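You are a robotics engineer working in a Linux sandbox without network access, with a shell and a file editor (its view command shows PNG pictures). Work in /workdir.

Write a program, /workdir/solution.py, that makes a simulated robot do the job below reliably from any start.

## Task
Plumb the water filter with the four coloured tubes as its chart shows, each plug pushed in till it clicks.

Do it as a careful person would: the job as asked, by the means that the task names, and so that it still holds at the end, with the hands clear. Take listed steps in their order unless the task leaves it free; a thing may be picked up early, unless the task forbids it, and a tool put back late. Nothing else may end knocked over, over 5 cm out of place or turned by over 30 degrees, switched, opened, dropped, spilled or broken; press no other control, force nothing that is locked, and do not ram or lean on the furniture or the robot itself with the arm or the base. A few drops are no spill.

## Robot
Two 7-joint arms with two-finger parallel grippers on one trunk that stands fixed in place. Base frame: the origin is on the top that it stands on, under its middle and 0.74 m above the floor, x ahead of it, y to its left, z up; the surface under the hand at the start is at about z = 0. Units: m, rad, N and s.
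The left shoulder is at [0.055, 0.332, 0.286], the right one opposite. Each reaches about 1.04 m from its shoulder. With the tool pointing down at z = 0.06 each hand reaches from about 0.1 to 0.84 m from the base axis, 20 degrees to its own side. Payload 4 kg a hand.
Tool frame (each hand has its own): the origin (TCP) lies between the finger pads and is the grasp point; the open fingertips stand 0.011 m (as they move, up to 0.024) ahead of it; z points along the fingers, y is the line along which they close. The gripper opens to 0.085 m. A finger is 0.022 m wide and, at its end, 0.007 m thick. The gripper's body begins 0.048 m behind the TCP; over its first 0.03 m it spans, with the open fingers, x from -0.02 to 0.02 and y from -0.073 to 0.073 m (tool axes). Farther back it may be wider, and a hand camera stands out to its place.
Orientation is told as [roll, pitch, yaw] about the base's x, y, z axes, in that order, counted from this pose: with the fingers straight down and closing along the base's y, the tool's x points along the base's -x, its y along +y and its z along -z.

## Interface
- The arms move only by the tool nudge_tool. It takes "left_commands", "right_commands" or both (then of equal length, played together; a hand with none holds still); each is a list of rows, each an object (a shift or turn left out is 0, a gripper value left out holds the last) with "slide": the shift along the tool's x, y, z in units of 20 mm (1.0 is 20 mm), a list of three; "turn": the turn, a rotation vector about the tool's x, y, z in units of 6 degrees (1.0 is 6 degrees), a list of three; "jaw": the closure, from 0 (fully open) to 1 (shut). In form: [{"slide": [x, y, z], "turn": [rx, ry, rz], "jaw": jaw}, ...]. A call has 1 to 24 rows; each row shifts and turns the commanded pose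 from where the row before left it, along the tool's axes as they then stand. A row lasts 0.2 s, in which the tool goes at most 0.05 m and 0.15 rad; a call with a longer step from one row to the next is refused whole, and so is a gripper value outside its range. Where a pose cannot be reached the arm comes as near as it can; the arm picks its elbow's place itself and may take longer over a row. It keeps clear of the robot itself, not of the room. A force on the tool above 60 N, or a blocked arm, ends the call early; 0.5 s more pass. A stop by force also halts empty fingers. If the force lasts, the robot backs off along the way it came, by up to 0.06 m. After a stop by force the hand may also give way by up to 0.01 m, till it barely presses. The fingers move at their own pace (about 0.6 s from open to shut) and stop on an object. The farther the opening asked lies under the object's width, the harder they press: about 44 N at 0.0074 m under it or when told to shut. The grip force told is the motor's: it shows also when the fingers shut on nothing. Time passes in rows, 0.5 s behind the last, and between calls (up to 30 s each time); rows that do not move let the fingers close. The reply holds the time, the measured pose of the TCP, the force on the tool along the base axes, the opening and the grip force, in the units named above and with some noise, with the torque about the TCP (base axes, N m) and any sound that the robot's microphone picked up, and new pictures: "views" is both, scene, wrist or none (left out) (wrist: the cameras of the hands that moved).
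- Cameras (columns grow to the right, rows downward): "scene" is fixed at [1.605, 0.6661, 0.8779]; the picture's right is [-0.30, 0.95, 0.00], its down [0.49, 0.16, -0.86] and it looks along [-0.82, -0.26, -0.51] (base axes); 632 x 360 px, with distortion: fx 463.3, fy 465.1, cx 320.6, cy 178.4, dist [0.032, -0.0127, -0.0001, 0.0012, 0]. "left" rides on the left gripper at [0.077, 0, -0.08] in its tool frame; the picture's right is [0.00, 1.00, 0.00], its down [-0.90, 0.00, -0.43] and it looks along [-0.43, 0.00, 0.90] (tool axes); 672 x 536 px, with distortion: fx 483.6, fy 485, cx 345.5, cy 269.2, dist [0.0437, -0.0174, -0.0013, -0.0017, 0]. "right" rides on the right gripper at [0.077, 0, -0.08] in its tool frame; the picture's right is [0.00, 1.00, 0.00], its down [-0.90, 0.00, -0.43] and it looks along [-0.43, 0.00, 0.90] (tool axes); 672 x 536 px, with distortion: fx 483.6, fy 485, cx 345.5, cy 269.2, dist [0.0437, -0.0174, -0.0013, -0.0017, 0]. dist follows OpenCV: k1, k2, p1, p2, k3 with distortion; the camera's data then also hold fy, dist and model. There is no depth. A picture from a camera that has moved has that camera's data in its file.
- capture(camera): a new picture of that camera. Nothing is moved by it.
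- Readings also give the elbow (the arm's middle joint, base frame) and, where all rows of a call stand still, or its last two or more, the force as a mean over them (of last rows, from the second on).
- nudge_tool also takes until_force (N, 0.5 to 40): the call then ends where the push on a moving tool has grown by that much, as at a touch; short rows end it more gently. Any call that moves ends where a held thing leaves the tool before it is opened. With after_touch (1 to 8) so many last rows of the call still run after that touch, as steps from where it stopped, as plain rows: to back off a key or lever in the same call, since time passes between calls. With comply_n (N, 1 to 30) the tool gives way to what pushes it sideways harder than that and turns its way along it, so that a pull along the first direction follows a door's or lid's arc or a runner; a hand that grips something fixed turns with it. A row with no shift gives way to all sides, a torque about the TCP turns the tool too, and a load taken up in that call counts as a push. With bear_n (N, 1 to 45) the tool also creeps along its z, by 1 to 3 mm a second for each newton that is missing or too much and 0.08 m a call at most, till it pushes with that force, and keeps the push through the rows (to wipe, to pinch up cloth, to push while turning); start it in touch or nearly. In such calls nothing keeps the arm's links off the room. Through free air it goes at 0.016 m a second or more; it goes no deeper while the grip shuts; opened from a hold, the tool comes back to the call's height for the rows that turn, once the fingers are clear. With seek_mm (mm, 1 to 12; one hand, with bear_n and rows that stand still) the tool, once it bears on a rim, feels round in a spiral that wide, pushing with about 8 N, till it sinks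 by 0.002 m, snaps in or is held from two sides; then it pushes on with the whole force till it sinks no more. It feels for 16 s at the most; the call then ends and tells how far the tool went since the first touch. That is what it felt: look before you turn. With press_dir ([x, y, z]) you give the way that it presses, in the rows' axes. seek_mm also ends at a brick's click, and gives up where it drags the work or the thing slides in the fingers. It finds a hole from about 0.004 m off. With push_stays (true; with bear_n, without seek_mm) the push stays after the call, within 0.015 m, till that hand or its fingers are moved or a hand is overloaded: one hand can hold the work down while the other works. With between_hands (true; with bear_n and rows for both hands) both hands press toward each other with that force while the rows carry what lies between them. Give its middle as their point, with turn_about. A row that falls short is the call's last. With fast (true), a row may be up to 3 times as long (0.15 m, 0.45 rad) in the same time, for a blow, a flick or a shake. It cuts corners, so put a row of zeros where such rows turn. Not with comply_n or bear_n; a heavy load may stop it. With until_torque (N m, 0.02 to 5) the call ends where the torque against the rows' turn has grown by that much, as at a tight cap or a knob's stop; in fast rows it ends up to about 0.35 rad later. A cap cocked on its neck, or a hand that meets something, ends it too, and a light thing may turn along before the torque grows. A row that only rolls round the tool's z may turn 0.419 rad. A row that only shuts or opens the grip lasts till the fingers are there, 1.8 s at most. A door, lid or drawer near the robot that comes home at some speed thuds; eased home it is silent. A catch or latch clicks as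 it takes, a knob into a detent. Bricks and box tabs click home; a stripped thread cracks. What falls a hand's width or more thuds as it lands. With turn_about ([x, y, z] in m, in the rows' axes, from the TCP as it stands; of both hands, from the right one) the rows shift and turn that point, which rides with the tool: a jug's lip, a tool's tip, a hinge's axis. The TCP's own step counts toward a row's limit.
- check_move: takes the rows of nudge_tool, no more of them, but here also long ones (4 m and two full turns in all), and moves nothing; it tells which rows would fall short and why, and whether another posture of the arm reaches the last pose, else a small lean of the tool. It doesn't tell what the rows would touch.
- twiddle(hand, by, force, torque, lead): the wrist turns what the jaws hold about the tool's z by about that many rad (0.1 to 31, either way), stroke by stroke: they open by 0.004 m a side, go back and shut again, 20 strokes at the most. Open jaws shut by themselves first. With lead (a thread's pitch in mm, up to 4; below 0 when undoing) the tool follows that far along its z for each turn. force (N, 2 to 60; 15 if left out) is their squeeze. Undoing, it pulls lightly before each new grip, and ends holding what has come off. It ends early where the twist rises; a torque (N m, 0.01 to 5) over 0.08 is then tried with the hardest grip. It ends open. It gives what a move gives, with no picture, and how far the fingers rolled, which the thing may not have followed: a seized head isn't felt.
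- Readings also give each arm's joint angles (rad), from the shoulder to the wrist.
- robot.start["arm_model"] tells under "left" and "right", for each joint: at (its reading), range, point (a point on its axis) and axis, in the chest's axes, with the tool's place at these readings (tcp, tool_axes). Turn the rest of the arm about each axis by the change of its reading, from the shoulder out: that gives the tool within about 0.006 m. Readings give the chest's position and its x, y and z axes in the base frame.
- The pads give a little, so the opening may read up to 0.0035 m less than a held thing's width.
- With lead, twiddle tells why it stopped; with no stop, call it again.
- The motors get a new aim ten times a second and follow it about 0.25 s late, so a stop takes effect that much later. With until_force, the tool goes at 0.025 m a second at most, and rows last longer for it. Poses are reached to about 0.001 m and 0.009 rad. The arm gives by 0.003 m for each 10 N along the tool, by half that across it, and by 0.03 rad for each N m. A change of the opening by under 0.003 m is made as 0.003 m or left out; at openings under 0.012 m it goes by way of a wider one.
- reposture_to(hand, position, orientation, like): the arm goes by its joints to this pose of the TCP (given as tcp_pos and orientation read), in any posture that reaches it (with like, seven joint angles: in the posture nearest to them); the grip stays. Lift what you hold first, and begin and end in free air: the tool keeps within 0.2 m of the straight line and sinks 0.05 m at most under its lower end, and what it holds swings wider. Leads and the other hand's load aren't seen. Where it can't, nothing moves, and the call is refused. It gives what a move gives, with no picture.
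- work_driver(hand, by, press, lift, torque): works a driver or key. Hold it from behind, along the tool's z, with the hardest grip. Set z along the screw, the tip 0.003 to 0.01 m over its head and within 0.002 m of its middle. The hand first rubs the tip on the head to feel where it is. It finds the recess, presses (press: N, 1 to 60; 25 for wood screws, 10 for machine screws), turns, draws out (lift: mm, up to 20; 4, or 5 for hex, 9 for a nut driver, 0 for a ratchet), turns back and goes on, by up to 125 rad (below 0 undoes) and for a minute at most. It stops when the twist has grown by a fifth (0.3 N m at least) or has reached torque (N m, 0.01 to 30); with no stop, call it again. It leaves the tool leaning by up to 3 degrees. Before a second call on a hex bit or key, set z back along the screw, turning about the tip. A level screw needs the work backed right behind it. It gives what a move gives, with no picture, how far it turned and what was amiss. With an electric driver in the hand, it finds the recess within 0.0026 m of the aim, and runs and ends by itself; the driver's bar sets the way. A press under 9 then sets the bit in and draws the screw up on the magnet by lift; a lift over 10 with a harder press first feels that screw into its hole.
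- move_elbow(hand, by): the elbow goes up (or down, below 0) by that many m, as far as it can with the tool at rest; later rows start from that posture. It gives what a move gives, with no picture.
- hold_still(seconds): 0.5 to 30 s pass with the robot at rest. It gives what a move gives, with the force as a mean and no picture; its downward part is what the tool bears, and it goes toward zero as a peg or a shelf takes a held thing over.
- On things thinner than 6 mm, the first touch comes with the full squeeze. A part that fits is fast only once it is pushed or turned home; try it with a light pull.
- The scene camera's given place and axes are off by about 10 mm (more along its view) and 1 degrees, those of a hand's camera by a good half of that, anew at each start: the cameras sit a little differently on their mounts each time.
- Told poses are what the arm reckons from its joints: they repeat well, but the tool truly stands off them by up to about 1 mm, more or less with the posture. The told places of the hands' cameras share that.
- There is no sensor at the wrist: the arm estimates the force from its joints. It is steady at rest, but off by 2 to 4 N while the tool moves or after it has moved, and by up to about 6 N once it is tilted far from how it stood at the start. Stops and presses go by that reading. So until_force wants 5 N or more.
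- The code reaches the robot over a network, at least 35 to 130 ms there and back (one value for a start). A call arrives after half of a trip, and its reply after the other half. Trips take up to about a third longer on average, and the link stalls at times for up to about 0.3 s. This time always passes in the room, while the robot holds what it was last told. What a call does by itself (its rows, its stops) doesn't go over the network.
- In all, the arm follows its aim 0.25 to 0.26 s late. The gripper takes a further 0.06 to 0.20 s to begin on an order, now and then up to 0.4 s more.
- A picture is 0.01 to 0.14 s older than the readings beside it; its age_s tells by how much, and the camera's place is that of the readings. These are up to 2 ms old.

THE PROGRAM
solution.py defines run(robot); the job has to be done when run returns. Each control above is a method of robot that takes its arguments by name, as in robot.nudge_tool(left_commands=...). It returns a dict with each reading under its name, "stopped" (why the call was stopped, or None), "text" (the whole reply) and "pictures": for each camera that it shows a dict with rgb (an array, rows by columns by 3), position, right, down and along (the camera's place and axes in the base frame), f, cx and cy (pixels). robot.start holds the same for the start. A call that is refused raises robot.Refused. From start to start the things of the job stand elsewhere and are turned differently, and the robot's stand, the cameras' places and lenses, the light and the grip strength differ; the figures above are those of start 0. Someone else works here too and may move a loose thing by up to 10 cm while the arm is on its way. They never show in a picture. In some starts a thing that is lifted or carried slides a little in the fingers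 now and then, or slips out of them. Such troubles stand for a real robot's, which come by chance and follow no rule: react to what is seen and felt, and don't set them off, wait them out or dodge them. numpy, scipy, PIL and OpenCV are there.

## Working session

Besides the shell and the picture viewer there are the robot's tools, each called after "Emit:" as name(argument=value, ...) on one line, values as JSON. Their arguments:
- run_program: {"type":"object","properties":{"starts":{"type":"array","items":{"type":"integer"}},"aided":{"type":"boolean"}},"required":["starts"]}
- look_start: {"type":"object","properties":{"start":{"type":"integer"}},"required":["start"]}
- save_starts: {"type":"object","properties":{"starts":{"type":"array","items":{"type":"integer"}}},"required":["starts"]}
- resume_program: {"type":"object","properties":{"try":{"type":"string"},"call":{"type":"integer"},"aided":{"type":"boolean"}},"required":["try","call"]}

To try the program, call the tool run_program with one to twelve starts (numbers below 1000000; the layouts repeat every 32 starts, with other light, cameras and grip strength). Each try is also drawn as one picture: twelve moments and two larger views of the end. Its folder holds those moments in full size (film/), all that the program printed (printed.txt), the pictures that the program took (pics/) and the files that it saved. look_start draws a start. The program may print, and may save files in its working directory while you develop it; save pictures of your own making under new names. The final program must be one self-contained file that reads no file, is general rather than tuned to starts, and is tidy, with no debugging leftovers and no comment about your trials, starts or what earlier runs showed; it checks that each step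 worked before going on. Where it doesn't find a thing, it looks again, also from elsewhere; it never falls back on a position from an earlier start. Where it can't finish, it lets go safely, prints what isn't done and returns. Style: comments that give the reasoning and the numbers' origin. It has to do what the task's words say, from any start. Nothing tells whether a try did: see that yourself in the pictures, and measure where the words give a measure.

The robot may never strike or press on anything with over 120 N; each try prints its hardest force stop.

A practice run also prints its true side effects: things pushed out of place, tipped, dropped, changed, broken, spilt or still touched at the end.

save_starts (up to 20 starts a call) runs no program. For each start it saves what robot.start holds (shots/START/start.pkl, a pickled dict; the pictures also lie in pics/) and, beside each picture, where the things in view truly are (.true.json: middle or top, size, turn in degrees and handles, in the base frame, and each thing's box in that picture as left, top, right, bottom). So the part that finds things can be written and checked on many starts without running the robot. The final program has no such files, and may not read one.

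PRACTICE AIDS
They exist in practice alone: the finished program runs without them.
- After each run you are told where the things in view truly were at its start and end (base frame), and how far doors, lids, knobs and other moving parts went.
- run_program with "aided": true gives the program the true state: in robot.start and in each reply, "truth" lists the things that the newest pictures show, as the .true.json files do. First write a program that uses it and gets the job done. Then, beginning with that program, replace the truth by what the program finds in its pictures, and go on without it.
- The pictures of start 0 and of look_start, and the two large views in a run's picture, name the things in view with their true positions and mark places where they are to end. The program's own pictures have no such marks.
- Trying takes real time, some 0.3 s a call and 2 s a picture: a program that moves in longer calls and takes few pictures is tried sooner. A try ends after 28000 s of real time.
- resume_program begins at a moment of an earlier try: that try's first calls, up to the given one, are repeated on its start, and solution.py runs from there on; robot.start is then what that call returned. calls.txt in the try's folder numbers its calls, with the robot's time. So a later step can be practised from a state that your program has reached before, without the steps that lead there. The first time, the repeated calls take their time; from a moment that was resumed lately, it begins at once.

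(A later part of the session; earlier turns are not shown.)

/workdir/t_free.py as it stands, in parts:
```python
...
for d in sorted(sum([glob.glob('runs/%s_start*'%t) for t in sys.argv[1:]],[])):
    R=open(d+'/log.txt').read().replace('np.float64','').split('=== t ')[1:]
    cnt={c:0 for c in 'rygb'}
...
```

```bash
cd /workdir && cat src/e_arm.py src/f_start.py
```

```text
# ---------------------------------------------------------------- the arm

class Trouble(Exception):
    """A step that could not be done."""


# What the arm keeps off, as boxes (low corner, high corner) in the filter's frame.
OBSTACLES = np.array([
    [(-0.10, -0.25, 0.0), (0.0, 0.25, 0.08)],           # the block with the sockets
    [(-0.105, -0.22, 0.0), (-0.088, 0.22, 0.505)],      # the chart's board
    [(-0.09, -0.23, 0.0), (-0.010, 0.16, 0.225)],       # canisters and supply nipple
    [(-0.09, 0.20, 0.0), (0.008, 0.23, 0.24)],          # the spout, which juts out over the face
    [(-2.0, -2.0, -1.0), (2.0, 2.0, 0.0)],              # the table
    [(-2.0, -2.0, 0.0), (-0.45, 2.0, 2.0)],             # the wall behind
    [(-2.0, -2.0, 0.81), (-0.22, 2.0, 2.0)],            # the shelf on it
])
# The hand as balls (x, y, z, radius) in the tool's axes: wrist, its sensor pod, palm, knuckles, camera.
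HAND_BALLS = np.array([(0, 0, -0.31, 0.065), (0, 0, -0.26, 0.055), (0, 0, -0.21, 0.052), (0, 0, -0.17, 0.05),
                       (0.06, 0.025, -0.17, 0.035), (0.06, -0.025, -0.17, 0.035), (0, 0, -0.135, 0.042),
                       (0, 0, -0.105, 0.04), (0, 0.05, -0.07, 0.022), (0, -0.05, -0.07, 0.022),
                       (0.083, 0, -0.09, 0.032)])
TOOL_DOWN = np.diag([-1.0, 1.0, -1.0])    # the tool's axes at the orientation (0, 0, 0)
FULL_OPENING = 0.085
FINGERTIP = 0.024                         # how far the nearly shut fingers reach past the TCP
COMFORT = 0.02                            # room beyond which a posture is good enough


def hand_axes(tilt=0.0, roll=0.0, yaw=0.0):
    """Tool axes in the filter's frame, from degrees. At nought the fingers point down and close along
    the face, with the camera away from it. tilt leans the wrist away from the face, roll leans it to
    the left, and yaw turns all that about the vertical."""
    return turn(np.radians(yaw) * Z) @ turn(np.radians(roll) * X) @ turn(np.radians(tilt) * Y) @ np.diag([1.0, -1, -1])


def free_room(centres, radii):
    """The least room between some balls and the obstacles."""
    outside = np.maximum(np.maximum(OBSTACLES[:, 0] - centres[:, None], centres[:, None] - OBSTACLES[:, 1]), 0)
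    return (np.linalg.norm(outside, axis=2).min(axis=1) - radii).min()


def cover_fingers(view, pose, width):
    """Marks the fingers in a hand's view: wedges 22 mm wide, which draw back by 13 mm as they open."""
    tip = FINGERTIP - 0.013 * (width / FULL_OPENING) ** 2 + 0.001
    for side in (1, -1):
        wedge = [(x, side * (width / 2 + y), z) for x in (-0.012, 0.012)
                 for y, z in ((-0.0007, tip), (0.011, tip), (-0.0007, -0.04), (0.04, -0.04))]
        view.cover(pose[0] + wedge @ pose[1].T)


class Arm:
    """One arm. Poses are (position, axes) in its frame, which is the filter's once that is known."""

    def __init__(self, robot, side):
        self.robot, self.side = robot, side
        self.reading = robot.start
        self.model = robot.start["arm_model"][side]
        self.limits = np.array(self.model["range"])
        self.limits[3, 0] = 0.3           # a nearly straight elbow cannot follow the rows
        self.mount = np.zeros(6)
        self.doubt = 0.0                  # by how much the filter may stand elsewhere
        self.wrist_middle = 0.0           # the last joint stays within half a turn of this, so as to wind up no tube
        self.heard = []
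        self.holding = False
        self.set_frame(Frame())

    def set_frame(self, frame):
        self.frame = frame
        chest, chest_axes = np.array(self.robot.start["chest position"]), np.array(self.robot.start["chest axes"])
        self.joint_points = frame.from_base(np.array(self.model["point"]) @ chest_axes + chest)
        self.joint_axes = np.array([unit(a) for a in self.model["axis"]]) @ chest_axes @ frame.axes
        self.rest_position = frame.from_base(np.array(self.model["tcp"]) @ chest_axes + chest)
        self.rest_axes = turn(turn_vector((np.array(self.model["tool_axes"]) @ chest_axes @ frame.axes).T))
        self.aim = self.pose              # the commanded pose, from which the next rows count

    # ---- readings

    @property
    def pose(self):
        axes = Rotation.from_euler("xyz", self.reading[self.side + "_orientation"]).as_matrix() @ TOOL_DOWN
        return self.frame.from_base(self.reading[self.side + "_tcp_pos"]), self.frame.axes.T @ axes

    @property
    def joints(self):
        return np.array(self.reading[self.side + "_joint angles"])

    @property
    def force(self):
        told = self.reading.get(self.side + "_mean force", self.reading[self.side + "_contact_force"])
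        return np.array(told) @ self.frame.axes

    @property
    def width(self):
        return self.reading[self.side + "_width"]

    def call(self, control, **arguments):
        """Calls one of the robot's moves and takes in its reply. Gives why it was stopped or refused, or None."""
        try:
            self.reading = control(**arguments)
        except self.robot.Refused as refusal:
            return str(refusal)
        self.heard += [line for line in self.reading["text"].splitlines() if line.startswith("heard")]
        return self.reading["stopped"]

    def look(self):
        view = View(self.robot.capture(camera=self.side)["pictures"][self.side], self.frame, self.mount)
        cover_fingers(view, self.pose, self.width)
        return view

    # ---- the model

    def chain(self, joints):
        """The tool's pose and each joint's point and axis at these joint angles."""
        rotation, shift = np.eye(3), np.zeros(3)
        points, axes = np.empty((7, 3)), np.empty((7, 3))
        for i, (point, axis) in enumerate(zip(self.joint_points, self.joint_axes)):
            points[i], axes[i] = rotation @ point + shift, rotation @ axis
            rotation = rotation @ turn(axis * (joints[i] - self.model["at"][i]))
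            shift = points[i] - rotation @ point
        return (rotation @ self.rest_position + shift, rotation @ self.rest_axes), points, axes

    def room(self, joints):
        """The least room to an obstacle or (4 rad counting as 1 m) to a joint's limit. The links are
        46 mm in radius; toward the elbow they bulge to 88 mm, each to its own side of that joint.
        The rest is a margin."""
        (position, axes), points, hinges = self.chain(joints)
        along = np.linspace(0, 1, 9)[:, None]
        shoulder, elbow, wrist = points[[1, 3, 5]]
        upper, lower = along * (shoulder - elbow), along * (wrist - elbow)
        centres = np.vstack([elbow + upper, elbow + lower, elbow + 0.36 * upper + 0.05 * hinges[3],
                             elbow + 0.36 * lower - 0.05 * hinges[3], position + HAND_BALLS[:, :3] @ axes.T])
        radii = np.r_[np.repeat((0.066, 0.062, 0.057, 0.057), len(along)), HAND_BALLS[:, 3]]
        to_limit = np.minimum(joints - self.limits[:, 0], self.limits[:, 1] - joints).min()
        return min(free_room(centres, radii) - self.doubt, (to_limit - 0.03) / 4)

    @property
    def floor(self):
        """The least room that a move must leave: none, or a little less than the arm has if that is under none."""
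        return min(0.0, self.room(self.joints) - 0.002)

    def solve(self, joints, pose, rounds=2):
        """Steps to a pose with the least joint motion, as the robot's rows take them. Also gives
        what is left of the way and the direction in which the joints can move with the tool at rest."""
        for _ in range(rounds):
            (position, axes), points, hinges = self.chain(joints)
            error = np.r_[pose[0] - position, cv2.Rodrigues(pose[1] @ axes.T)[0].ravel()]
            left, sizes, right = np.linalg.svd(np.r_[np.cross(hinges, position - points).T, hinges.T])
            step = right[:6].T @ (sizes / (sizes ** 2 + 1e-4) * (left.T @ error))
            joints = joints + step * min(1.0, 0.4 / (np.abs(step).max() + 1e-9))
        return joints, np.linalg.norm(error[:3]) + 0.2 * np.linalg.norm(error[3:]), right[6]

    def rehearse(self, joints, poses):
        """The least room on straight ways through the poses."""
        least = np.inf
        for pose in poses:
            for part in between(self.chain(joints)[0], pose, 0.025, 0.1):
                joints, miss, _ = self.solve(joints, part)
                least = min(least, self.room(joints), 0.05 - 10 * miss)
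        return least

    def swings(self, joints):
        """The postures that the elbow can swing to with the tool at rest, each with how far that is."""
        pose, floor = self.chain(joints)[0], min(0.0, self.room(joints))
        found = [(0.0, joints)]
        for sign in (1, -1):
            posture, heading = joints, sign * self.solve(joints, pose, 1)[2]
            for far in np.arange(1, 21) * 0.15:
                posture, _, free = self.solve(posture + 0.15 * heading, pose)
                heading = free * np.sign(free @ heading)
                if self.room(posture) < floor:
                    break
                found.append((far, posture))
        return found

    def may_reach(self, pose):
        """A quick test of a pose: the hand is free, and the links (0.421 and 0.314 long) span to the wrist."""
        balls = pose[0] + HAND_BALLS[:, :3] @ pose[1].T
        return 0.245 < np.linalg.norm(balls[0] - self.joint_points[1]) < 0.725 and free_room(balls, HAND_BALLS[:, 3]) > 0

    def posture_for(self, pose):
        """The roomiest posture at a pose and its room; below nought, the pose is out of the question.
        The search starts from the elbow up or out, over the line from the shoulder to the wrist."""
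        if not self.may_reach(pose):
            return None, -1.0
        reach = pose[0] + pose[1] @ HAND_BALLS[0, :3] - self.joint_points[1]
        up = self.joint_axes[0, 2]
        heading = np.arctan2(*(self.frame.axes @ reach)[1::-1])
        best = None, -1.0
        for out in (0.0, 0.7, -0.7, 1.3, -1.3):
            seed = np.array([up * (heading - 0.6 * out), 0.6 + 0.3 * out ** 2, up * -1.2 * out, 1.5, 0, 1.0, self.wrist_middle])
            seed[6] += turn_vector(pose[1] @ self.chain(seed)[0][1].T) @ self.chain(seed)[2][6]
            joints, miss, _ = self.solve(seed, pose, 14)
            room = self.room(joints) if miss < 0.002 else -1.0
            if room > best[1]:
                best = joints, room
            if room > COMFORT:
                return best
        if best[0] is not None:
            best = max(((posture, self.room(posture)) for _, posture in self.swings(best[0])), key=lambda b: b[1])
        return best

    def room_at(self, *poses):
        return min(self.posture_for(pose)[1] for pose in poses)

    # ---- moving

    def play(self, rows, **options):
        """Plays rows. Gives why they were stopped, or None."""
        for first in range(0, len(rows), 24):
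            stopped = self.call(self.robot.nudge_tool, **{self.side + "_commands": rows[first:first + 24]}, **options)
            if stopped:
                self.aim = self.pose
                return stopped
        return None

    def rows_to(self, pose, step=0.03):
        """The rows that take the commanded pose straight to a pose, at step metres a row."""
        rows = []
        for part in between(self.aim, pose, step, min(0.12, 8 * step)):
            position, axes = self.aim
            rows.append({"slide": (axes.T @ (part[0] - position) / 0.02).tolist(),
                         "turn": (turn_vector(axes.T @ part[1]) / np.radians(6)).tolist()})
            self.aim = part
        return rows

    def slide(self, pose, step=0.03, rest=0, **options):
        return self.play(self.rows_to(pose, step) + [{}] * rest, **options)

    def reposture(self, joints, pose=None):
        """Goes to these joint angles, with the tool exactly at a pose if one is given."""
        pose = pose or self.chain(joints)[0]
        orientation = Rotation.from_matrix(self.frame.axes @ pose[1] @ TOOL_DOWN).as_euler("xyz")
        stopped = self.call(self.robot.reposture_to, hand=self.side, position=self.frame.to_base(pose[0]).tolist(),
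                            orientation=orientation.tolist(), like=joints.tolist())
        self.aim = self.pose if stopped else pose
        if stopped:
            raise Trouble(stopped)

    def blend(self, goal, through=()):
        """Postures that blend the joints over to a goal while the TCP keeps to straight lines through
        some places. They lie close together, which leaves the robot no other way."""
        start = self.joints
        places = np.array([self.chain(start)[0][0], *through, self.chain(goal)[0][0]])
        lengths = np.cumsum(np.r_[0, np.linalg.norm(np.diff(places, axis=0), axis=1) + 1e-6])
        count = int(max(np.abs(goal - start).max() / 0.6, lengths[-1] / 0.08)) + 1
        return [self.bend_to(start + (goal - start) * way / lengths[-1], np.array([np.interp(way, lengths, p) for p in places.T]))
                for way in np.union1d(np.linspace(0, lengths[-1], count + 1), lengths)[1:]]

    def change_posture(self, pose):
        """Goes to a pose by the joints, into the posture that suits it best; tells whether there was room."""
        goal, room = self.posture_for(pose)
        postures = self.blend(goal) if room > 0 else []
        if not postures or min(self.room(joints) for joints in postures) < self.floor - 0.008:
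            return False
        for joints in postures[:-1]:
            self.reposture(joints)
        self.reposture(goal, pose)
        return True

    def bend_to(self, joints, place):
        """The nearest posture with the TCP at a place and the hand as upright as it was, or as
        nearly so as the limits of the joints allow."""
        axes = self.chain(joints)[0][1]
        for _ in range(12):
            joints = np.clip(self.solve(joints, (place, axes))[0], *(self.limits + (0.06, -0.06)).T)
            axes = self.chain(joints)[0][1]
        return joints

    def prepare(self, poses):
        """Swings the elbow as little as gives room on the way through the poses; tells that room."""
        room = self.rehearse(self.joints, poses)
        if room >= COMFORT:
            return room
        tried = [(self.rehearse(posture, poses), far, posture) for far, posture in self.swings(self.joints)]
        room, far, posture = max(tried, key=lambda t: min(t[0], 1.5 * COMFORT) - 0.005 * t[1])
        if far > 0 and room > 0:
            start, pose = self.joints, self.aim
            # The joints move in proportion, so short swings keep the tool in its place.
            try:
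                for share in np.linspace(0, 1, int(far / 0.5) + 2)[1:]:
                    self.reposture(self.solve(start + share * (posture - start), self.chain(start)[0], 4)[0], pose)
            except Trouble:
                return self.rehearse(self.joints, poses)
        return room

    def move(self, pose, then=(), step=0.03, **options):
        """A straight move through free air, in a posture that also suits the poses that follow."""
        if self.prepare([pose, *then]) < self.floor and (not then or self.prepare([pose]) < self.floor):
            if not self.change_posture(pose):
                raise Trouble("no clear way for the arm")
        start = self.aim
        for _ in range(3):
            stopped = self.slide(pose, step, **options)
            if stopped and (self.holding or "left the tool" not in stopped):
                # A taut tube clings to the fingers; a few centimetres back it drops off.
                self.slide(between(self.aim, start, 0.05)[0], 0.01)
                raise Trouble(stopped)
            # The arm scatters round its aim by half a millimetre; what is more is an error of the aim.
            off = np.linalg.norm(self.pose[0] - pose[0]) + 0.1 * np.linalg.norm(turn_vector(self.pose[1] @ pose[1].T))
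            self.aim = between(self.aim, self.pose, count=2)[0] if off < 0.003 else self.pose
            if off < 0.003:
                return
        raise Trouble("the arm does not reach its pose")

    def open_to(self, width):
        self.play([{"jaw": float(1 - width / FULL_OPENING)}])


def between(start, end, step=1.0, angle=1.0, count=None):
    """Evenly spaced poses after start, up to and with end."""
    shift, spin = end[0] - start[0], turn_vector(end[1] @ start[1].T)
    count = count or int(max(np.linalg.norm(shift) / step, np.linalg.norm(spin) / angle)) + 1
    return [(start[0] + shift * k / count, turn(spin * k / count) @ start[1]) for k in range(1, count + 1)]


# ---------------------------------------------------------------- getting ready

def hand_pose(x, y, z, tilt=0.0, roll=0.0, yaw=0.0):
    return np.array([x, y, z]), hand_axes(tilt, roll, yaw)


# Poses from which the hand camera sees the face, from far to near and from different sides, so that
# an error of its mount cannot pass for a shift of the filter.
OVERVIEW = hand_pose(0.14, -0.15, 0.33, 20, 0, -25)
FACE_VIEWS = [hand_pose(0.12, -0.06, 0.19, 20, 0, -35), hand_pose(0.10, 0.04, 0.17, 10, 10, 30),
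              hand_pose(0.09, 0.09, 0.09, 20, 15, 0), hand_pose(0.11, -0.03, 0.09, 35, 0, -15),
              hand_pose(0.09, -0.12, 0.09, 15, 0, 10)]
CHART_VIEWS = [hand_pose(0.13, -0.20, 0.43, 63, 0, -35), hand_pose(0.10, -0.15, 0.41, 62, 0, -30),
               hand_pose(0.12, -0.25, 0.43, 60, 0, -45)]


def find_filter(robot):
    """Both arms, set to the filter's rough frame. If it does not show, the hands may be hiding it:
    they rise and draw in toward their shoulders bit by bit, and all cameras look again."""
    arms = [Arm(robot, side) for side in ("left", "right")]
    for _ in range(4):
        for camera in ("scene", "left", "right"):
            frame = locate_filter(robot.capture(camera=camera)["pictures"][camera])
            if frame is not None:
                for arm in arms:
                    arm.set_frame(frame)
                return arms
        for arm in arms:
            inward = unit((arm.joint_points[1] - arm.aim[0]) * (1, 1, 0))
            arm.slide((arm.aim[0] + 0.04 * inward + 0.01 * Z, arm.aim[1]), 0.005, until_force=7)
    raise Trouble("the filter does not show")


def get_ready(arms):
    """Takes the arm that is nearer to the sockets to the overview, and the other one out of its way."""
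    for arm in arms:
        arm.doubt = 0.03
    arm, idle = sorted(arms, key=lambda a: np.linalg.norm(a.joint_points[1] - 0.1 * X))
    if idle.pose[0][0] > -0.05:
        ahead = idle.frame.axes @ (idle.pose[0] - idle.joint_points[1])
        for _ in range(2):
            idle.reposture(idle.joints - np.eye(7)[0] * np.arctan2(ahead[1], ahead[0]) * idle.joint_axes[0, 2] / 2)
    posture, room = arm.posture_for(OVERVIEW)
    if room < 0:
        raise Trouble("the filter is out of reach")
    x, y, z = arm.pose[0]
    if x < 0 and y > -0.295:
        # A finger may be behind the board: lift the tips over its top, but no more, for the shelf.
        while z < 0.534:
            z = min(z + 0.04, 0.535)
            arm.reposture(arm.bend_to(arm.joints, np.array([x, y, z])))
    for joints in arm.blend(posture, [np.array([max(x, 0.09), min(y - 0.02, -0.15), z])]):
        arm.reposture(joints)
    arm.wrist_middle = arm.posture_for(hand_pose(0.1, 0.0, 0.1, 20))[0][6]
    return arm


def measure_filter(arm):
    """Sets the arm's frame and its camera's mount from the sockets' rims."""
    view = View(arm.look().picture)
    place, score = refine_place(view, log_colour(view.rgb, 1.5), np.insert(arm.frame.numbers, 2, 0.0))
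    log("overview", place, score)
    if score > 6:
        arm.set_frame(Frame(*place[[0, 1, 3]]))
        arm.doubt = 0.01
    for _ in range(3):
        sightings, miss = [], np.inf
        for pose in FACE_VIEWS:
            with contextlib.suppress(Trouble):
                arm.move(pose)
                view = arm.look()
                rims = find_rims(view, 0.006 if len(sightings) > 1 else 0.02, 0.6)
                log("rims", [r[0] for r in rims])
                if len(rims) > 1:
                    point = arm.pose[0] + 0.008 * arm.pose[1][:, 2]
                    sightings.append((view.picture, rims, arm.frame.to_base(point), finger_column(view, point)))
                    frame, arm.mount, miss = calibrate(sightings, arm.frame)
                    arm.set_frame(frame)
                    log("CAL", *frame.numbers.round(5), *arm.mount.round(5), round(miss, 3))
        # A pixel is 0.3 mm on the face in these views.
        if len(sightings) > 2 and miss < 0.5:
            arm.doubt = 0.0
            return
    raise Trouble("the sockets could not be measured")


def chart_colours(view):
    """The colour of the line under each of the chart's dots, or None for one that does not show.
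    Each line is sought 10 mm to either side, in a strip 12 to 17 mm under its dot."""
    image = log_colour(view.rgb, 0.6)
    strip = np.array([[y * Y - z * Z for z in np.linspace(0.012, 0.017, 6)] for y in np.linspace(-0.01, 0.01, 41)])
    inks = np.array([unit(np.subtract(swatch[2], np.mean(swatch[2]))) for swatch in SWATCHES])
    colours = []
    for dot in DOTS:
        seen = view.sample(image, dot + strip).mean(axis=1)
        likeness = (seen - np.median(seen, axis=0)) @ inks.T
        colours.append(int(likeness.max(axis=0).argmax()) if likeness.max() > 0.2 else None)
    return colours


def read_chart(arm):
    """The colour that belongs in each socket; a reading counts once it gives each tube two ends."""
    for pose in CHART_VIEWS:
        with contextlib.suppress(Trouble):
            arm.move(pose)
            colours = chart_colours(arm.look())
            if all(colours.count(colour) == 2 for colour in range(len(COLOURS))):
                return colours
    raise Trouble("the chart could not be read")
```

```bash
cd /workdir && cat src/c_sockets.py src/d_plugs.py src/z_try.py; cat brief.sh rounds.py; ls runs | tail -30
```

```text
# ---------------------------------------------------------------- sockets and calibration

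def rim_pixels(view, shade, socket, reach, least):
    """Pixels on the rim of a socket's disc, sought within reach of where it should be; None unless
    that share (least) of the rim shows. shade is the picture's log brightness."""
    angles = np.linspace(0, 2 * np.pi, 60, endpoint=False)
    spokes = np.outer(np.cos(angles), Y) + np.outer(np.sin(angles), Z)
    steps = np.arange(-reach, reach + 1e-6, 0.0007)
    centres = socket + np.array([y * Y + z * Z for y in steps for z in steps])
    inner, outer = (view.sample(shade, centres[:, None] + (DISC_RADIUS + d) * spokes) for d in (-0.0013, 0.0013))
    centre = centres[np.clip(np.nan_to_num(outer - inner), 0, 0.4).sum(axis=1).argmax()]

    radii = DISC_RADIUS + np.linspace(-0.0025, 0.0025, 51)
    profile = np.exp(np.nan_to_num(view.sample(shade, centre + radii[:, None, None] * spokes)))
    dark, light = profile[:8].mean(axis=0), profile[-8:].mean(axis=0)
    # The rim lies where the brightness is half way from the disc's to the face's.
    rim = radii[-1] - 0.005 * np.clip((profile - dark) / np.maximum(light - dark, 1e-3), 0, 1).mean(axis=0)
    good = (light > 1.3 * dark) & (dark > 5) & (np.abs(rim - DISC_RADIUS) < 0.0012)
    if good.mean() < least:
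        return None
    terms = np.c_[spokes[:, 1:], np.ones(len(angles))]
    circle = least_squares(lambda c: (terms @ c - rim)[good], (0, 0, DISC_RADIUS), loss="cauchy", f_scale=0.0002).x
    good &= np.abs(terms @ circle - rim) < 0.0005
    return view.project(centre + rim[good, None] * spokes[good]) if good.mean() >= least else None


def find_rims(view, reach, least):
    """The rims in a view as (socket number, rays in the camera's axes) for each socket that shows."""
    shade = np.log(cv2.GaussianBlur(view.rgb.astype(np.float32).mean(axis=2), (0, 0), 0.6) + 2)
    rims = []
    for number, socket in enumerate(SOCKETS):
        pixels = rim_pixels(view, shade, socket, reach, least)
        if pixels is not None:
            rims.append((number, np.array([view.ray(p) for p in pixels]) @ view.axes))
    return rims


def rim_errors(position, axes, rims):
    """By how many mm the rays miss their rims on the face."""
    errors = []
    for number, rays in rims:
        rays = rays @ axes.T
        hits = position - rays * (position[0] / rays[:, :1])
        errors.append(1000 * (np.linalg.norm(hits - SOCKETS[number], axis=1) - DISC_RADIUS))
    return np.concatenate(errors)


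def socket_shift(view):
    """Where the sockets are in a view against where they should be: the arm stands off its reckoning
    by up to a millimetre, and differently in each posture."""
    rims = find_rims(view, 0.003, 0.4)
    if not rims:
        return np.zeros(3)
    return least_squares(lambda s: np.r_[0.5 * rim_errors(view.position - s / 1000, view.axes, rims), s],
                         np.zeros(3)).x / 1000


def finger_column(view, point):
    """The picture's column about which the fingers are symmetric, in the rows of a point between them."""
    column, row = view.project(point).astype(int)
    slopes = np.diff(log_colour(view.rgb, 1.0)[row - 12:row + 12].mean(axis=2), axis=1)
    mirrored = sum(np.convolve(slope, slope) for slope in slopes)[2 * column - 120:2 * column + 120]
    return column - 60 + (mirrored.argmin() + 1) / 2


def calibrate(sightings, frame):
    """The filter's frame, the camera's mount and the typical miss (mm) that explain sightings from
    several sides: (picture, rims, a point between the fingers in the base frame, its column).
    The mount is held near nought by its stated scatter: 6 mm, more along the view, and 0.6 degrees."""
    def errors(numbers):
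        placed, mount = Frame(*numbers[:3]), numbers[3:]
        parts = [mount / (0.006, 0.006, 0.012, 0.01, 0.01, 0.01)]
        for picture, rims, point, column in sightings:
            view = View(picture, placed, mount)
            # The points of one rim err together, so that they count as a few only.
            parts += [0.5 * rim_errors(view.position, view.axes, rims), view.project(placed.from_base(point))[:1] - column]
        return np.concatenate(parts)

    fit = least_squares(errors, np.r_[frame.numbers, np.zeros(6)], x_scale=0.01, loss="soft_l1", f_scale=0.5)
    return Frame(*fit.x[:3]), fit.x[3:], 2 * np.median(np.abs(fit.fun))


# ---------------------------------------------------------------- plugs in pictures

# A plug along its axis, from the middle of its eight-sided body: (from, to, radius there, radius there).
BODY = (-0.012, 0.012, 0.00866, 0.00866)
COLLAR = (-0.020, -0.012, 0.005, 0.006)
TUBE_END = (-0.028, -0.020, 0.003, 0.003)
TIP, STEM_RADIUS = 0.029, 0.00315       # the white stem
LYING = 0.008                           # the axis' height on the table: half the body's 16 mm across flats
FACING = turn(np.pi * Z)                # the axes of a plug that points at the face
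TABLE = np.mgrid[0.01:0.27:0.005, -0.28:0.34:0.005, 0:1].reshape(3, -1).T


def ramp(values, low, high):
    return np.clip((values - low) / (high - low), 0, 1)


def tint_maps(view):
    """How surely each pixel shows each tube's colour, and how surely white; NaN behind the fingers.
    Log colour ratios are taken against the table's, which cancels light and cast; each ramp is
    centred half way from the table to its colour."""
    image = log_colour(view.rgb, 0.8)
    image[view.blind > 0] = np.nan
    table = view.sample(image, TABLE)
    image -= np.nanmedian(table if np.isfinite(table).sum() > 100 else image.reshape(-1, 3), axis=0)
    redder, less_blue = image[..., 0] - image[..., 1], image[..., 1] - image[..., 2]
    colours = np.dstack([ramp(redder, 0.2, 0.5),
                         ramp(less_blue - 1.5 * redder + 0.3 * image.mean(axis=2), 0.25, 0.55) * ramp(redder, -0.42, -0.25),
                         ramp(-redder, 0.25, 0.5) * ramp(less_blue - redder, 0.15, 0.45),
                         ramp(-less_blue, 0.45, 0.7)])
    return colours, ramp(-redder - less_blue, 0.2, 0.35) * (1 - colours.max(axis=2))


def own_and_others(view, colour):
    """Where a tube's colour shows, and where other tubes do, which may hide it."""
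    colours = view.tints[0]
    return np.ascontiguousarray(colours[..., colour]), np.delete(colours, colour, axis=2).max(axis=2)


def mean_seen(samples):
    """The mean over the views (the first axis) that see each place."""
    return np.nansum(samples, axis=0) / np.maximum(np.isfinite(samples).sum(axis=0), 1)


class Plug:
    """A plug: the number of its colour, the middle of its body, and axes with x toward its tip."""

    def __init__(self, colour, middle, axes, match=0.0):
        self.colour, self.middle, self.axes, self.match = colour, middle, axes, match

    def at(self, local):
        return self.middle + np.asarray(local) @ self.axes.T

    @property
    def yaw(self):
        """The hand's yaw that goes with the plug; nought when it points at the face."""
        return np.arctan2(-self.axes[1, 0], -self.axes[0, 0])


def axes_along(way):
    """Axes with x along a way and y level."""
    across = unit(np.cross(Z, way))
    return np.c_[unit(way), across, np.cross(unit(way), across)]


def spots(along, across):
    return np.array([(a, side * b, 0) for a in along for b in across for side in (1, -1)]) / 1000


def match_plugs(views, colour, places):
    """The level plugs of a colour that show at some places, best match first. A plug is a wide patch
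    of colour with its tube behind it and its stem ahead; what another tube hides counts half."""
    headings = np.array([turn(a * Z) for a in np.radians(np.arange(0, 360, 7.5))])
    own, others = zip(*[own_and_others(view, colour) for view in views])
    shown = [a + 0.5 * b for a, b in zip(own, others)]
    stem = [view.tints[1] + 0.5 * b for view, b in zip(views, others)]

    def share(images, pattern):
        points = places[:, None, None] + pattern @ headings.transpose(0, 2, 1)
        return mean_seen([view.sample(image, points) for view, image in zip(views, images)]).mean(axis=-1)

    beside = np.vstack([spots((18, 23), (0, 5)), spots((-20, -26), (8,)), spots((-8, 8), (12,))])
    match = (0.4 * share(shown, spots((-10, -5, 0, 5, 10), (2, 6.5))) + 0.25 * share(shown, spots((-16, -22, -28), (1,)))
             + 0.35 * share(stem, spots((19, 22, 25), (1,))) - 0.5 * share(own, beside))
    # One view alone tells no height; then the table is the likeliest.
    match -= 0.5 * np.abs(places[:, 2:] - LYING)
    found = []
    while match.size and match.max() > 0.55:
        place, heading = np.unravel_index(match.argmax(), match.shape)
        found.append(Plug(colour, places[place], headings[heading], match.max()))
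        match[np.linalg.norm((places - places[place]) * (1, 1, 0.5), axis=1) < 0.015] = 0
    return found


def outside(view, plug, part, pixels):
    """By how many pixels these lie outside the outline of a part of a plug."""
    angles = (np.arange(8) + 0.5) * np.pi / 4 if part is BODY else np.arange(16) * np.pi / 8
    corners = np.vstack([np.c_[np.full(len(angles), end), radius * np.cos(angles), radius * np.sin(angles)]
                         for end, radius in zip(part[:2], part[2:])])
    sides = ConvexHull(view.project(plug.at(corners)), qhull_options="QJ").equations
    return (pixels @ sides[:, :2].T + sides[:, 2]).max(axis=1)


def outline_band(view, plug, soft):
    """The pixels round a plug's outline, on a grid of 0.6 mm: how much of its colour each shows, how
    far it counts, and the blur in pixels. soft is that blur in mm."""
    scale = view.focal[0] / np.linalg.norm(plug.middle - view.position) / 1000
    blur = soft * scale + 1
    pixels = view.project(plug.middle) + scale * np.mgrid[-30:30:0.6, -30:30:0.6].reshape(2, -1).T
    edge = np.minimum(outside(view, plug, BODY, pixels), outside(view, plug, COLLAR, pixels))
    # Where the tube leaves the plug its course is unknown, so only a short piece of it counts.
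    onward = outside(view, plug, (-0.05, -0.03, 0.005, 0.004), pixels)
    pixels = pixels[(np.abs(edge) < 2 * blur + scale) & ((onward > 0) | (edge < 0))]
    own, others = own_and_others(view, plug.colour)
    seen = read_pixels(cv2.GaussianBlur(np.nan_to_num(own), (0, 0), blur / 2.5), pixels)
    return pixels, np.nan_to_num(seen), np.nan_to_num(1 - read_pixels(others, pixels)), blur


def fit_plug(views, guess, shift, spin):
    """Lays the plug's outline over its colour in some views. shift (m) and spin (rad) are how far it may
    be from the guess along and about the guess's axes. A seventh number widens the outline by some
    pixels, as colours bleed. The match is the share of the outline that fits in the worst view."""
    def placed(numbers):
        return Plug(guess.colour, guess.at(numbers[:3] * shift), guess.axes @ turn(numbers[3:6] * spin))

    def misfits(numbers):
        plug = placed(numbers)
        for view, (pixels, seen, weight, blur) in zip(views, bands):
            edge = np.min([outside(view, plug, part, pixels) for part in (BODY, COLLAR, TUBE_END)], axis=0)
            yield weight * (ramp(0.5 * numbers[6] - edge, -blur, blur) - seen)

    def errors(numbers):
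        # Neighbouring pixels err together: the 0.6 makes a whole outline count as four edges good to 0.3 mm.
        misfit = np.concatenate(list(misfits(numbers)))
        return np.r_[0.6 * misfit / (1 + (misfit / 0.4) ** 2) ** 0.25, numbers]

    numbers = np.zeros(7)
    for soft in (1.5, 0.4):
        bands = [outline_band(view, placed(numbers), soft) for view in views]
        numbers = least_squares(errors, numbers, ftol=1e-3, max_nfev=20).x
    plug = placed(numbers)
    plug.match = min((np.mean(np.abs(misfit[band[2] > 0.5]) < 0.4) for misfit, band in zip(misfits(numbers), bands)
                      if np.sum(band[2] > 0.5) > 300), default=0.0)
    return plug


def plug_edges():
    """Short pieces (both ends) of a plug's edges that show from behind and above, between the fingers."""
    def corner(along, radius, degrees):
        return np.array([along, radius * np.cos(np.radians(degrees)), radius * np.sin(np.radians(degrees))])

    back, front, radius = BODY[:3]
    edges = [(corner(front, radius, a), corner(front, radius, a + 45)) for a in (22.5, 67.5, 112.5)]
    edges += [(corner(back, radius, a), corner(back, radius, a + 45)) for a in (22.5, 67.5, 112.5, 202.5, 292.5)]
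    edges += [(corner(back, radius, a), corner(front, radius, a)) for a in (67.5, 112.5)]
    edges += [(corner(TIP, STEM_RADIUS, a), corner(TIP, STEM_RADIUS, a + 30)) for a in (45, 75, 105)]
    return np.array([(a + share * (b - a), a + (share + 0.01) * (b - a))
                     for a, b in edges for share in np.arange(0.15, 0.9, 0.14)])


def fit_edges(view, guess, shift, spin):
    """Like fit_plug, for a plug in the hand: the fingers hide its outline there, but its facets show.
    A shrinking random search lays their edges on steps of colour; the match is the mean step."""
    image = log_colour(view.rgb, 0.9)
    pieces = plug_edges()
    along = np.diff(view.project(guess.at(pieces)), axis=1)[:, 0]
    across = 1.3 * along[:, ::-1] * (1, -1) / np.linalg.norm(along, axis=1, keepdims=True)
    random, best = np.random.default_rng(0), np.zeros(6)
    for spread, count in ((1.0, 4000), (0.4, 1200), (0.15, 600), (0.06, 300)):
        trials = np.vstack([best, best + spread * random.normal(size=(count, 6))])
        turned = pieces[:, 0] @ Rotation.from_rotvec(trials[:, 3:] * spin).as_matrix().transpose(0, 2, 1)
        pixels = view.project(guess.at(turned + trials[:, None, :3] * shift))
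        steps = np.linalg.norm(read_pixels(image, pixels + across) - read_pixels(image, pixels - across), axis=2)
        scores = np.sqrt(np.nan_to_num(steps)).mean(axis=1) - 0.004 * (trials ** 2).sum(axis=1)
        best = trials[scores.argmax()]
    return Plug(guess.colour, guess.at(best[:3] * shift), guess.axes @ turn(best[3:] * spin), scores.max())


# ---------------------------------------------------------------- the tubes in space

CELL = np.array([0.0015, 0.0015, 0.003])
HOME = 0.0105                           # how far before the face the middle of a plug is once it has clicked


def plug_at_socket(colour, socket, out=0.0):
    return Plug(colour, SOCKETS[socket] + (HOME + out) * X, FACING)


class Scene:
    """The tubes before the face as a cloud of coloured points: of a grid over the table, those points
    stay that show a tube in every view that sees them, and mostly the same one."""

    def __init__(self, views):
        self.views = []
        self.stems = np.empty((0, 3))     # they are white, so that they have to be added plug by plug
        self.points = np.mgrid[0.002:0.34:CELL[0], -0.40:0.36:CELL[1], 0.002:0.066:CELL[2]].reshape(3, -1).T
        self.add(*views)

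    def add(self, *views):
        for view in views:
            self.views.append(view)
            self.points = self.points[~(view.sample(view.tints[0].max(axis=2), self.points) < 0.5)]
        seen = np.array([view.sample(view.tints[0], self.points) for view in self.views])
        shares = mean_seen(seen)
        # What only one view sees is taken to lie on the table; else things beside the filter would show here.
        kept = (shares.max(axis=1) > 0.55) & ((np.isfinite(seen[..., 0]).sum(axis=0) > 1) | (self.points[:, 2] < 0.015))
        self.points, self.colours = self.points[kept], shares[kept].argmax(axis=1)

    def add_stem(self, plug):
        """Fills a plug's stem with points, which reach as high over it as the cloud does over a tube."""
        stem = np.mgrid[BODY[1]:TIP:0.002, -0.003:0.0031:0.002, -0.003:0.006:0.002].reshape(3, -1).T
        self.stems = np.vstack([self.stems, plug.at(stem)])

    def cloud(self, colour):
        return cKDTree(self.points[self.colours == colour])

    def shows_in(self, socket, colours, unseen):
        """Whether these colours cover the place of a plug in a socket, however deep that is in.
        unseen is the answer if no view shows that place."""
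        body = SOCKETS[socket] + spots((14, 17, 20), (2, 5))
        seen = np.array([view.sample(view.tints[0], body)[:, colours].max(axis=1) for view in self.views])
        return mean_seen(seen).mean() > 0.6 if np.isfinite(seen).any(axis=0).all() else unseen

    def rough_plugs(self, colour, plugged):
        """The plugs of a colour but for those in some sockets, best match first. A plug's body fills
        a ball of 8 mm, which a tube does by half at most."""
        cloud = self.cloud(colour)
        filled = cloud.query_ball_point(cloud.data, 0.008, return_length=True) * CELL.prod() / (4.19 * 0.008 ** 3)
        places = cloud.data[(filled > 0.6) & (cloud.data[:, 2] < 0.055)]
        for socket in plugged:
            places = places[np.linalg.norm((places - SOCKETS[socket]) * (0.6, 1, 0.7), axis=1) > 0.025]
        return match_plugs(self.views, colour, places[::len(places) // 1500 + 1])

    def views_of(self, plug):
        """The two views nearest to a plug among those that show it."""
        shown = [view for view in self.views if np.isfinite(view.sample(view.tints[1], plug.at(spots((-20, 12), (8,))))).all()]
        return sorted(shown, key=lambda view: np.linalg.norm(view.position - plug.middle))[:2]

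    def trace(self, plug):
        """Places on a plug's tube, 6 mm apart and told like plugs, as far as it can be followed. Where
        another tube hides it, it is taken to go straight on."""
        cloud = self.cloud(plug.colour)
        path, way, hidden = [plug.at(COLLAR[0] * X)], -plug.axes[:, 0], 0
        while hidden < 5 and len(path) < 70:
            ahead = path[-1] + 0.006 * way
            near = cloud.data[cloud.query_ball_point(ahead, 0.007)]
            hidden = hidden + 1 if len(near) < 8 else 0
            if not hidden:
                off = near.mean(axis=0) - ahead
                ahead += off - (off @ way) * way
            way = unit(way + unit(ahead - path[-1]) * (1, 1, 0.5))
            path.append(ahead)
        path = path[:len(path) - hidden]
        return [Plug(plug.colour, here, axes_along(before - after)) for before, here, after in zip(path, path[2:], path[4:])]

    def under(self, plug, colour):
        """The numbers of the places on a plug's tube where the top of the cloud has another tube's colour."""
        columns = cKDTree(self.points[:, :2])
        numbers = []
        for number, place in enumerate(self.trace(plug)):
            column = sorted(columns.query_ball_point(place.middle[:2], 0.003), key=lambda n: -self.points[n, 2])
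            if np.sum(self.colours[column[:12]] == colour) > 8:
                numbers.append(number)
        return numbers

    def depth_in(self, colour, places):
        """How deep some places lie in the loop of a tube, seen from above."""
        sides = ConvexHull(self.cloud(colour).data[:, :2]).equations
        return -(places[..., :2] @ sides[:, :2].T + sides[:, 2]).max(axis=-1)

    def cuts(self, colour, places, goal):
        """How deep the straight ways from some places to a goal cut into the loop of a tube."""
        return self.depth_in(colour, goal + np.linspace(0, 1, 15)[:, None, None] * (places - goal)).max(axis=0)




def log(*things):
    def show(t):
        if isinstance(t, Plug):
            return "<%s %.1f %.1f %.1f yaw %.1f pitch %.1f m%.2f>" % (COLOURS[t.colour][0], *(1000 * t.middle), np.degrees(t.yaw), np.degrees(np.arcsin(t.axes[2, 0])), t.match)
        if isinstance(t, np.ndarray):
            return str((t.round(4) if np.abs(t).max() < 0.05 else t.round(2)).tolist())
        return str(t)[:160]
    with open("log.txt", "a") as f:
        f.write(" ".join(show(t) for t in things) + "\n")


def spy():
    import pickle
    note, look, play, reposture = Arm.call, Arm.look, Arm.play, Arm.reposture
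    state = {"n": 0, "what": ""}

    def noting(arm, control, **k):
        out = note(arm, control, **k)
        reply = arm.reading
        state["n"] += 1
        p, A = arm.pose
        log("   .", state["n"], "t%.0f" % reply["clock"], state["what"], "p", (1000 * p).round(1).tolist(), "off", (1000 * (p - arm.aim[0])).round(1).tolist(),
            np.degrees(turn_vector(A @ arm.aim[1].T)).round(1).tolist(), "F", arm.force.round(1).tolist(), "w", arm.width, "q", arm.joints.round(2).tolist(), "room %.3f" % arm.room(arm.joints),
            *[l[:90] for l in reply["text"].splitlines() if l.startswith("heard")], ("STOP " + out[:100]) if out else "")
        return out

    def looking(arm):
        view = look(arm)
        state["n"] += 1
        log("   . %d LOOK" % state["n"])
        pickle.dump(({k: v for k, v in view.picture.items() if k != "rgb"}, arm.frame.numbers, arm.mount, arm.pose, arm.width), open("look%03d.pkl" % state["n"], "wb"))
        return view

    def playing(arm, rows, **o):
        state["what"] = "rows%d%s" % (len(rows), ",".join(o))
        return play(arm, rows, **o)

    def reposturing(arm, *a):
        state["what"] = "repost"
        return reposture(arm, *a)
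    Arm.call, Arm.look, Arm.play, Arm.reposture = noting, looking, playing, reposturing


real_run = run


def run(robot):
    import traceback
    spy()
    try:
        real_run(robot)
    except Exception as e:
        open("log.txt", "a").write(traceback.format_exc())
        print("CRASH", repr(e)[:100])
#!/bin/bash
# brief.sh rundir-tag [pattern to drop]
grep -v '^   \.' $(ls -d runs/*$1 | tail -1)/log.txt | grep -Ev "^(rims|CAL|overview|  loose|width|carried|closer|  rank|${2:-zzz})" | sed 's/np.int64//g' | cut -c1-${W:-170}
# python rounds.py tag t1 t2 ... : cloud and photos of the rounds that begin at these times
from t_scene import *
def rounds(d):
    out=[]; ls=[]
    for l in open(d+'/log.txt'):
        if 'LOOK' in l:
            ls.append(int(l.split()[1]))
            if out: out[-1][2].append(ls[-1])
        if l.startswith('==='):
            if out: del out[-1][2][-len(SURVEY):]
            out.append((float(l.split()[2]),ls[-len(SURVEY):],[]))
    return out
CHART=[0,1,2,0,1,2,3,3]
def tubes_for(sc):
    tubes=[Tube(c,CHART) for c in range(4)]
    for t in tubes: t.plugged=[s for s in t.sockets if sc.shows_in(s,[t.colour],False)]
    return tubes
def photo(v,h,flip=True):
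    im=(255*(v.rgb/255.)**0.8).astype(np.uint8)[::-1,::-1]
    return cv2.resize(im,(h*672//536,h),interpolation=cv2.INTER_AREA)
if __name__=='__main__':
    d=rundir(sys.argv[1]); R=rounds(d); rows=[]
    for t in sys.argv[2:]:
        _,ns,after=min(R,key=lambda r:abs(r[0]-float(t))); vs=[getview(d,n) for n in ns]
        sc=Scene(vs); pl=[p for t_ in tubes_for(sc) if not t_.done for p in t_.loose_plugs(sc)]
        im=show(sc,pl,[sc.trace(p) for p in pl if p.match>0.8],1250)[:370,110:930]
        ps=[photo(vs[2],370)]+[photo(getview(d,n),370) for n in after[:1]]; ps+=[ps[0]*0]*(2-len(ps))
        rows.append(np.hstack([im]+ps)); print(t,ns,after,len(sc.points))
    Image.fromarray(np.vstack(rows)).save('v/a.png')
023_start122
023_start124
023_start151
023_start97
025_start119
026_start119
027_start100
027_start101
027_start102
027_start103
027_start104
027_start105
027_start106
027_start108
027_start183
027_start96
027_start98
027_start99
028_start110
028_start115
028_start116
028_start117
028_start118
028_start120
028_start123
028_start125
028_start126
028_start127
028_start139
028_start153
```

```bash
cd /workdir && cp -r src src_v2 && ./brief.sh 028_start126 'before|down short|touch|push|$' | sed 's/np.float64//g; s/filled {.*//' | head -120
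```

```text
=== t 60.3 filled set() home 
next <b 31.1 -48.1 7.4 yaw 18.2 pitch 0.8 m1.00> 7
grip (20, 7, False) sink 0.8 gap 2.8 
=== t 122.1 
next <b 104.7 13.4 8.8 yaw 51.0 pitch -5.2 m0.98> 6
FREE gap -6.2
handle <b 104.8 13.4 8.4 yaw 50.9 pitch -7.1 m0.97> 0.016 ((-20.0), (16.0), False) sink -4.1 gap 2.5
free place [35.1, -17.59, 0.0] [0.0, -0.0, -15.0] cost 0.127 True to [131.34, 0.1, 8.43]
TROUBLE the fingers missed
=== t 179.1 
next <b 106.6 14.4 8.5 yaw 51.0 pitch -5.4 m0.99> 6
FREE gap -3.8
handle <b 107.3 14.1 9.7 yaw 51.6 pitch -6.0 m0.99> 0.016 ((-27.0), (21.0), False) sink -4.8 gap 2.0
free place [45.45, 1.24, 0.0] [-0.0, -0.0, -15.0] cost 0.125 True to [142.32, 14.1, 9.66]
=== t 240.7 
next <b 143.2 22.3 6.9 yaw 65.7 pitch 2.1 m0.99> 6
FREE gap -1000.0
handle <b 143.2 22.3 6.9 yaw 65.7 pitch 2.1 m0.99> 0.016 (-18, 0, False) sink 3.0 gap 3.4
free place [-42.31, -48.11, 0.0] [0.0, -0.0, -30.0] cost 0.116 True to [112.6, -16.02, 6.87]
=== t 283.5 
next <b 97.2 -12.1 6.7 yaw 56.4 pitch -6.1 m0.99> 6
grip (20, 0, False) sink 5.8 gap 2.6 
=== t 340.7 
next <y 147.3 -168.9 7.9 yaw -24.3 pitch -2.1 m0.99> 4
grip (20, 0, False) sink 3.5 gap 4.0 
=== t 398.3 
next <y 114.1 -159.8 8.7 yaw 55.1 pitch -0.1 m0.97> 1
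grip (20, 0, False) sink 3.4 gap 2.2 
SEEK depth 15.1 [-15.07, -0.65, -1.77] stopped in row 2 (left hand): it sank and bears again, or is held from two sides; the commanded pose is now the measured one
=== t 453.4 
next <r 95.9 33.9 5.6 yaw 34.1 pitch -4.7 m0.98> 0
grip (20, 0, False) sink 3.4 gap 2.5 
TROUBLE no clear way for the arm
=== t 477.5 
next <r 96.0 33.8 5.9 yaw 34.0 pitch -2.6 m0.98> 0
grip (20, 0, False) sink 3.4 gap 1.3 
=== t 540.4 
next <r 92.5 -38.0 8.6 yaw -47.4 pitch -4.5 m0.98> 3
grip (20, 0, False) sink 3.4 gap 3.8 
=== t 590.5 
next <g 76.2 193.3 6.2 yaw 34.2 pitch -1.8 m0.99> 2
TRAP blue [1, 2, 3, 4, 6, 7]
TROUBLE no clear way for the arm
=== t 607.5 
next <g 77.2 192.4 8.5 yaw 34.9 pitch -0.8 m0.99> 2
TRAP blue [1, 2, 3, 4, 5, 7, 8]
TROUBLE no clear way for the arm
=== t 623.2 
next <g 77.3 192.1 8.7 yaw 36.3 pitch 1.5 m0.98> 2
TRAP blue [1, 2, 3, 4, 5, 6, 7]
TROUBLE no clear way for the arm
=== t 639.5 
next <g 76.9 192.7 8.0 yaw 34.5 pitch -1.4 m0.99> 2
TRAP blue [2, 3, 4, 6, 7]
TROUBLE no clear way for the arm
=== t 655.7 
next <g 77.5 192.2 9.1 yaw 35.1 pitch -0.3 m1.00> 2
TRAP blue [1, 2, 3, 4, 5, 7, 8]
TROUBLE no clear way for the arm
=== t 673.1 
next <g 77.5 192.6 8.5 yaw 33.2 pitch -3.5 m1.00> 2
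TRAP blue [1, 2, 3, 4, 5, 7, 8]
handle <g 212.1 293.9 5.9 yaw 67.1 pitch 1.4 m0.00> 0.006 ((-31.0), (13.0), False) sink -4.2 gap 1.3
free place [-52.47, -118.21, 0.0] [-0.0, -0.0, 30.0] cost 0.292 False to [54.4, 86.92, 8.51]
TROUBLE the fingers missed
=== t 708.4 
next <g 80.1 193.0 9.5 yaw 32.2 pitch 0.1 m0.99> 2
FREE gap -1000.0
handle <g 80.1 193.0 9.5 yaw 32.2 pitch 0.1 m0.99> 0.016 ((-14.0), (22.0), False) sink -1.2 gap 3.1
free place [-30.0, -20.0, 0.0] [0.0, 0.0, 0.0] cost 0.619 True to [62.54, 181.28, 9.49]
=== t 745.9 
next <g 54.0 176.1 8.7 yaw 30.3 pitch 0.4 m0.98> 2
FREE gap -1000.0
handle <g 92.6 197.3 4.6 yaw 29.0 pitch 4.5 m0.00> 0.006 ((-9.0), (16.0), False) sink -1.1 gap 1.6
free place [33.27, -38.3, 0.0] [-0.0, -0.0, 30.0] cost 0.600 False to [89.74, 132.27, 8.67]
TROUBLE no clear way for the arm
=== t 771.8 
next <g 55.0 175.9 9.6 yaw 26.5 pitch -5.5 m1.00> 2
FREE gap -5.0
handle <g 93.5 196.7 6.7 yaw 31.6 pitch 8.7 m0.00> 0.006 ((-9.0), (15.0), False) sink 2.2 gap 1.8
free place [42.07, -37.99, 0.0] [-0.0, 0.0, 30.0] cost 0.618 False to [99.11, 131.23, 8.81]
=== t 818.5 
next <g 108.9 121.7 25.7 yaw 45.1 pitch -1.6 m1.00> 2
FREE gap -1000.0
handle <g 142.8 158.1 15.7 yaw 49.3 pitch 13.9 m0.00> 0.006 (-18, 0, False) sink 6.0 gap 2.8
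free place [-70.22, 0.25, 0.0] [0.0, 0.0, -15.0] cost 0.592 True to [46.81, 128.77, 25.66]
=== t 861.4 
next <g 39.4 132.3 45.5 yaw 18.3 pitch 5.0 m0.99> 2
FREE gap -3.9
handle <g 131.0 157.7 17.0 yaw 12.4 pitch 23.6 m0.00> 0.006 ((-4.0), (18.0), False) sink 6.7 gap 2.3
free place [-4.76, -3.41, 0.0] [0.0, -0.0, -45.0] cost 0.661 False to [49.24, 177.56, 45.35]
=== t 904.4 
next <g 33.0 185.3 8.3 yaw -15.6 pitch 0.2 m1.00> 2
grip (20, 7, False) sink 1.0 gap 3.8 woven
=== t 962.7 
next <g 120.9 147.3 11.3 yaw -67.1 pitch -1.6 m0.97> 5
FREE gap -3.0
handle <g 140.7 101.1 10.0 yaw -67.0 pitch 1.3 m0.00> 0.006 (0, 0, False) sink 6.0 gap 3.4
free place [-19.78, -39.77, 0.0] [-0.0, 0.0, 45.0] cost 0.116 False to [84.26, 92.71, 12.41]
=== t 1004.9 
next <g 87.1 96.2 5.9 yaw -49.1 pitch -0.0 m0.99> 5
grip (20, 0, False) sink 3.4 gap 4.0 
seated <r 11.5 -213.7 40.1 yaw 0.6 pitch 0.1 m0.99> [-0.11, 0.86, 0.1]
seated <y 11.7 -144.6 40.1 yaw 0.8 pitch -0.2 m1.00> [-0.11, 0.86, 0.1]
seated <g 11.0 -93.2 40.5 yaw 0.5 pitch -0.0 m1.00> [-0.03, 0.64, 0.52]
seated <r 11.3 -25.5 40.2 yaw -0.1 pitch 0.0 m1.00> [-0.39, 0.59, 0.22]
seated <y 11.9 26.6 40.2 yaw -0.0 pitch -0.0 m1.00> [-0.39, 0.59, 0.22]
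seated <g 11.0 94.5 40.4 yaw 0.0 pitch 0.0 m1.00> [-0.47, 0.6, 0.35]
seated <b 11.4 146.2 40.3 yaw 0.2 pitch 0.1 m1.00> [-0.47, 0.6, 0.35]
seated <b 10.9 215.5 40.3 yaw -0.0 pitch 0.1 m1.00> [-0.47, 0.6, 0.35]
=== t 1055.3 
```

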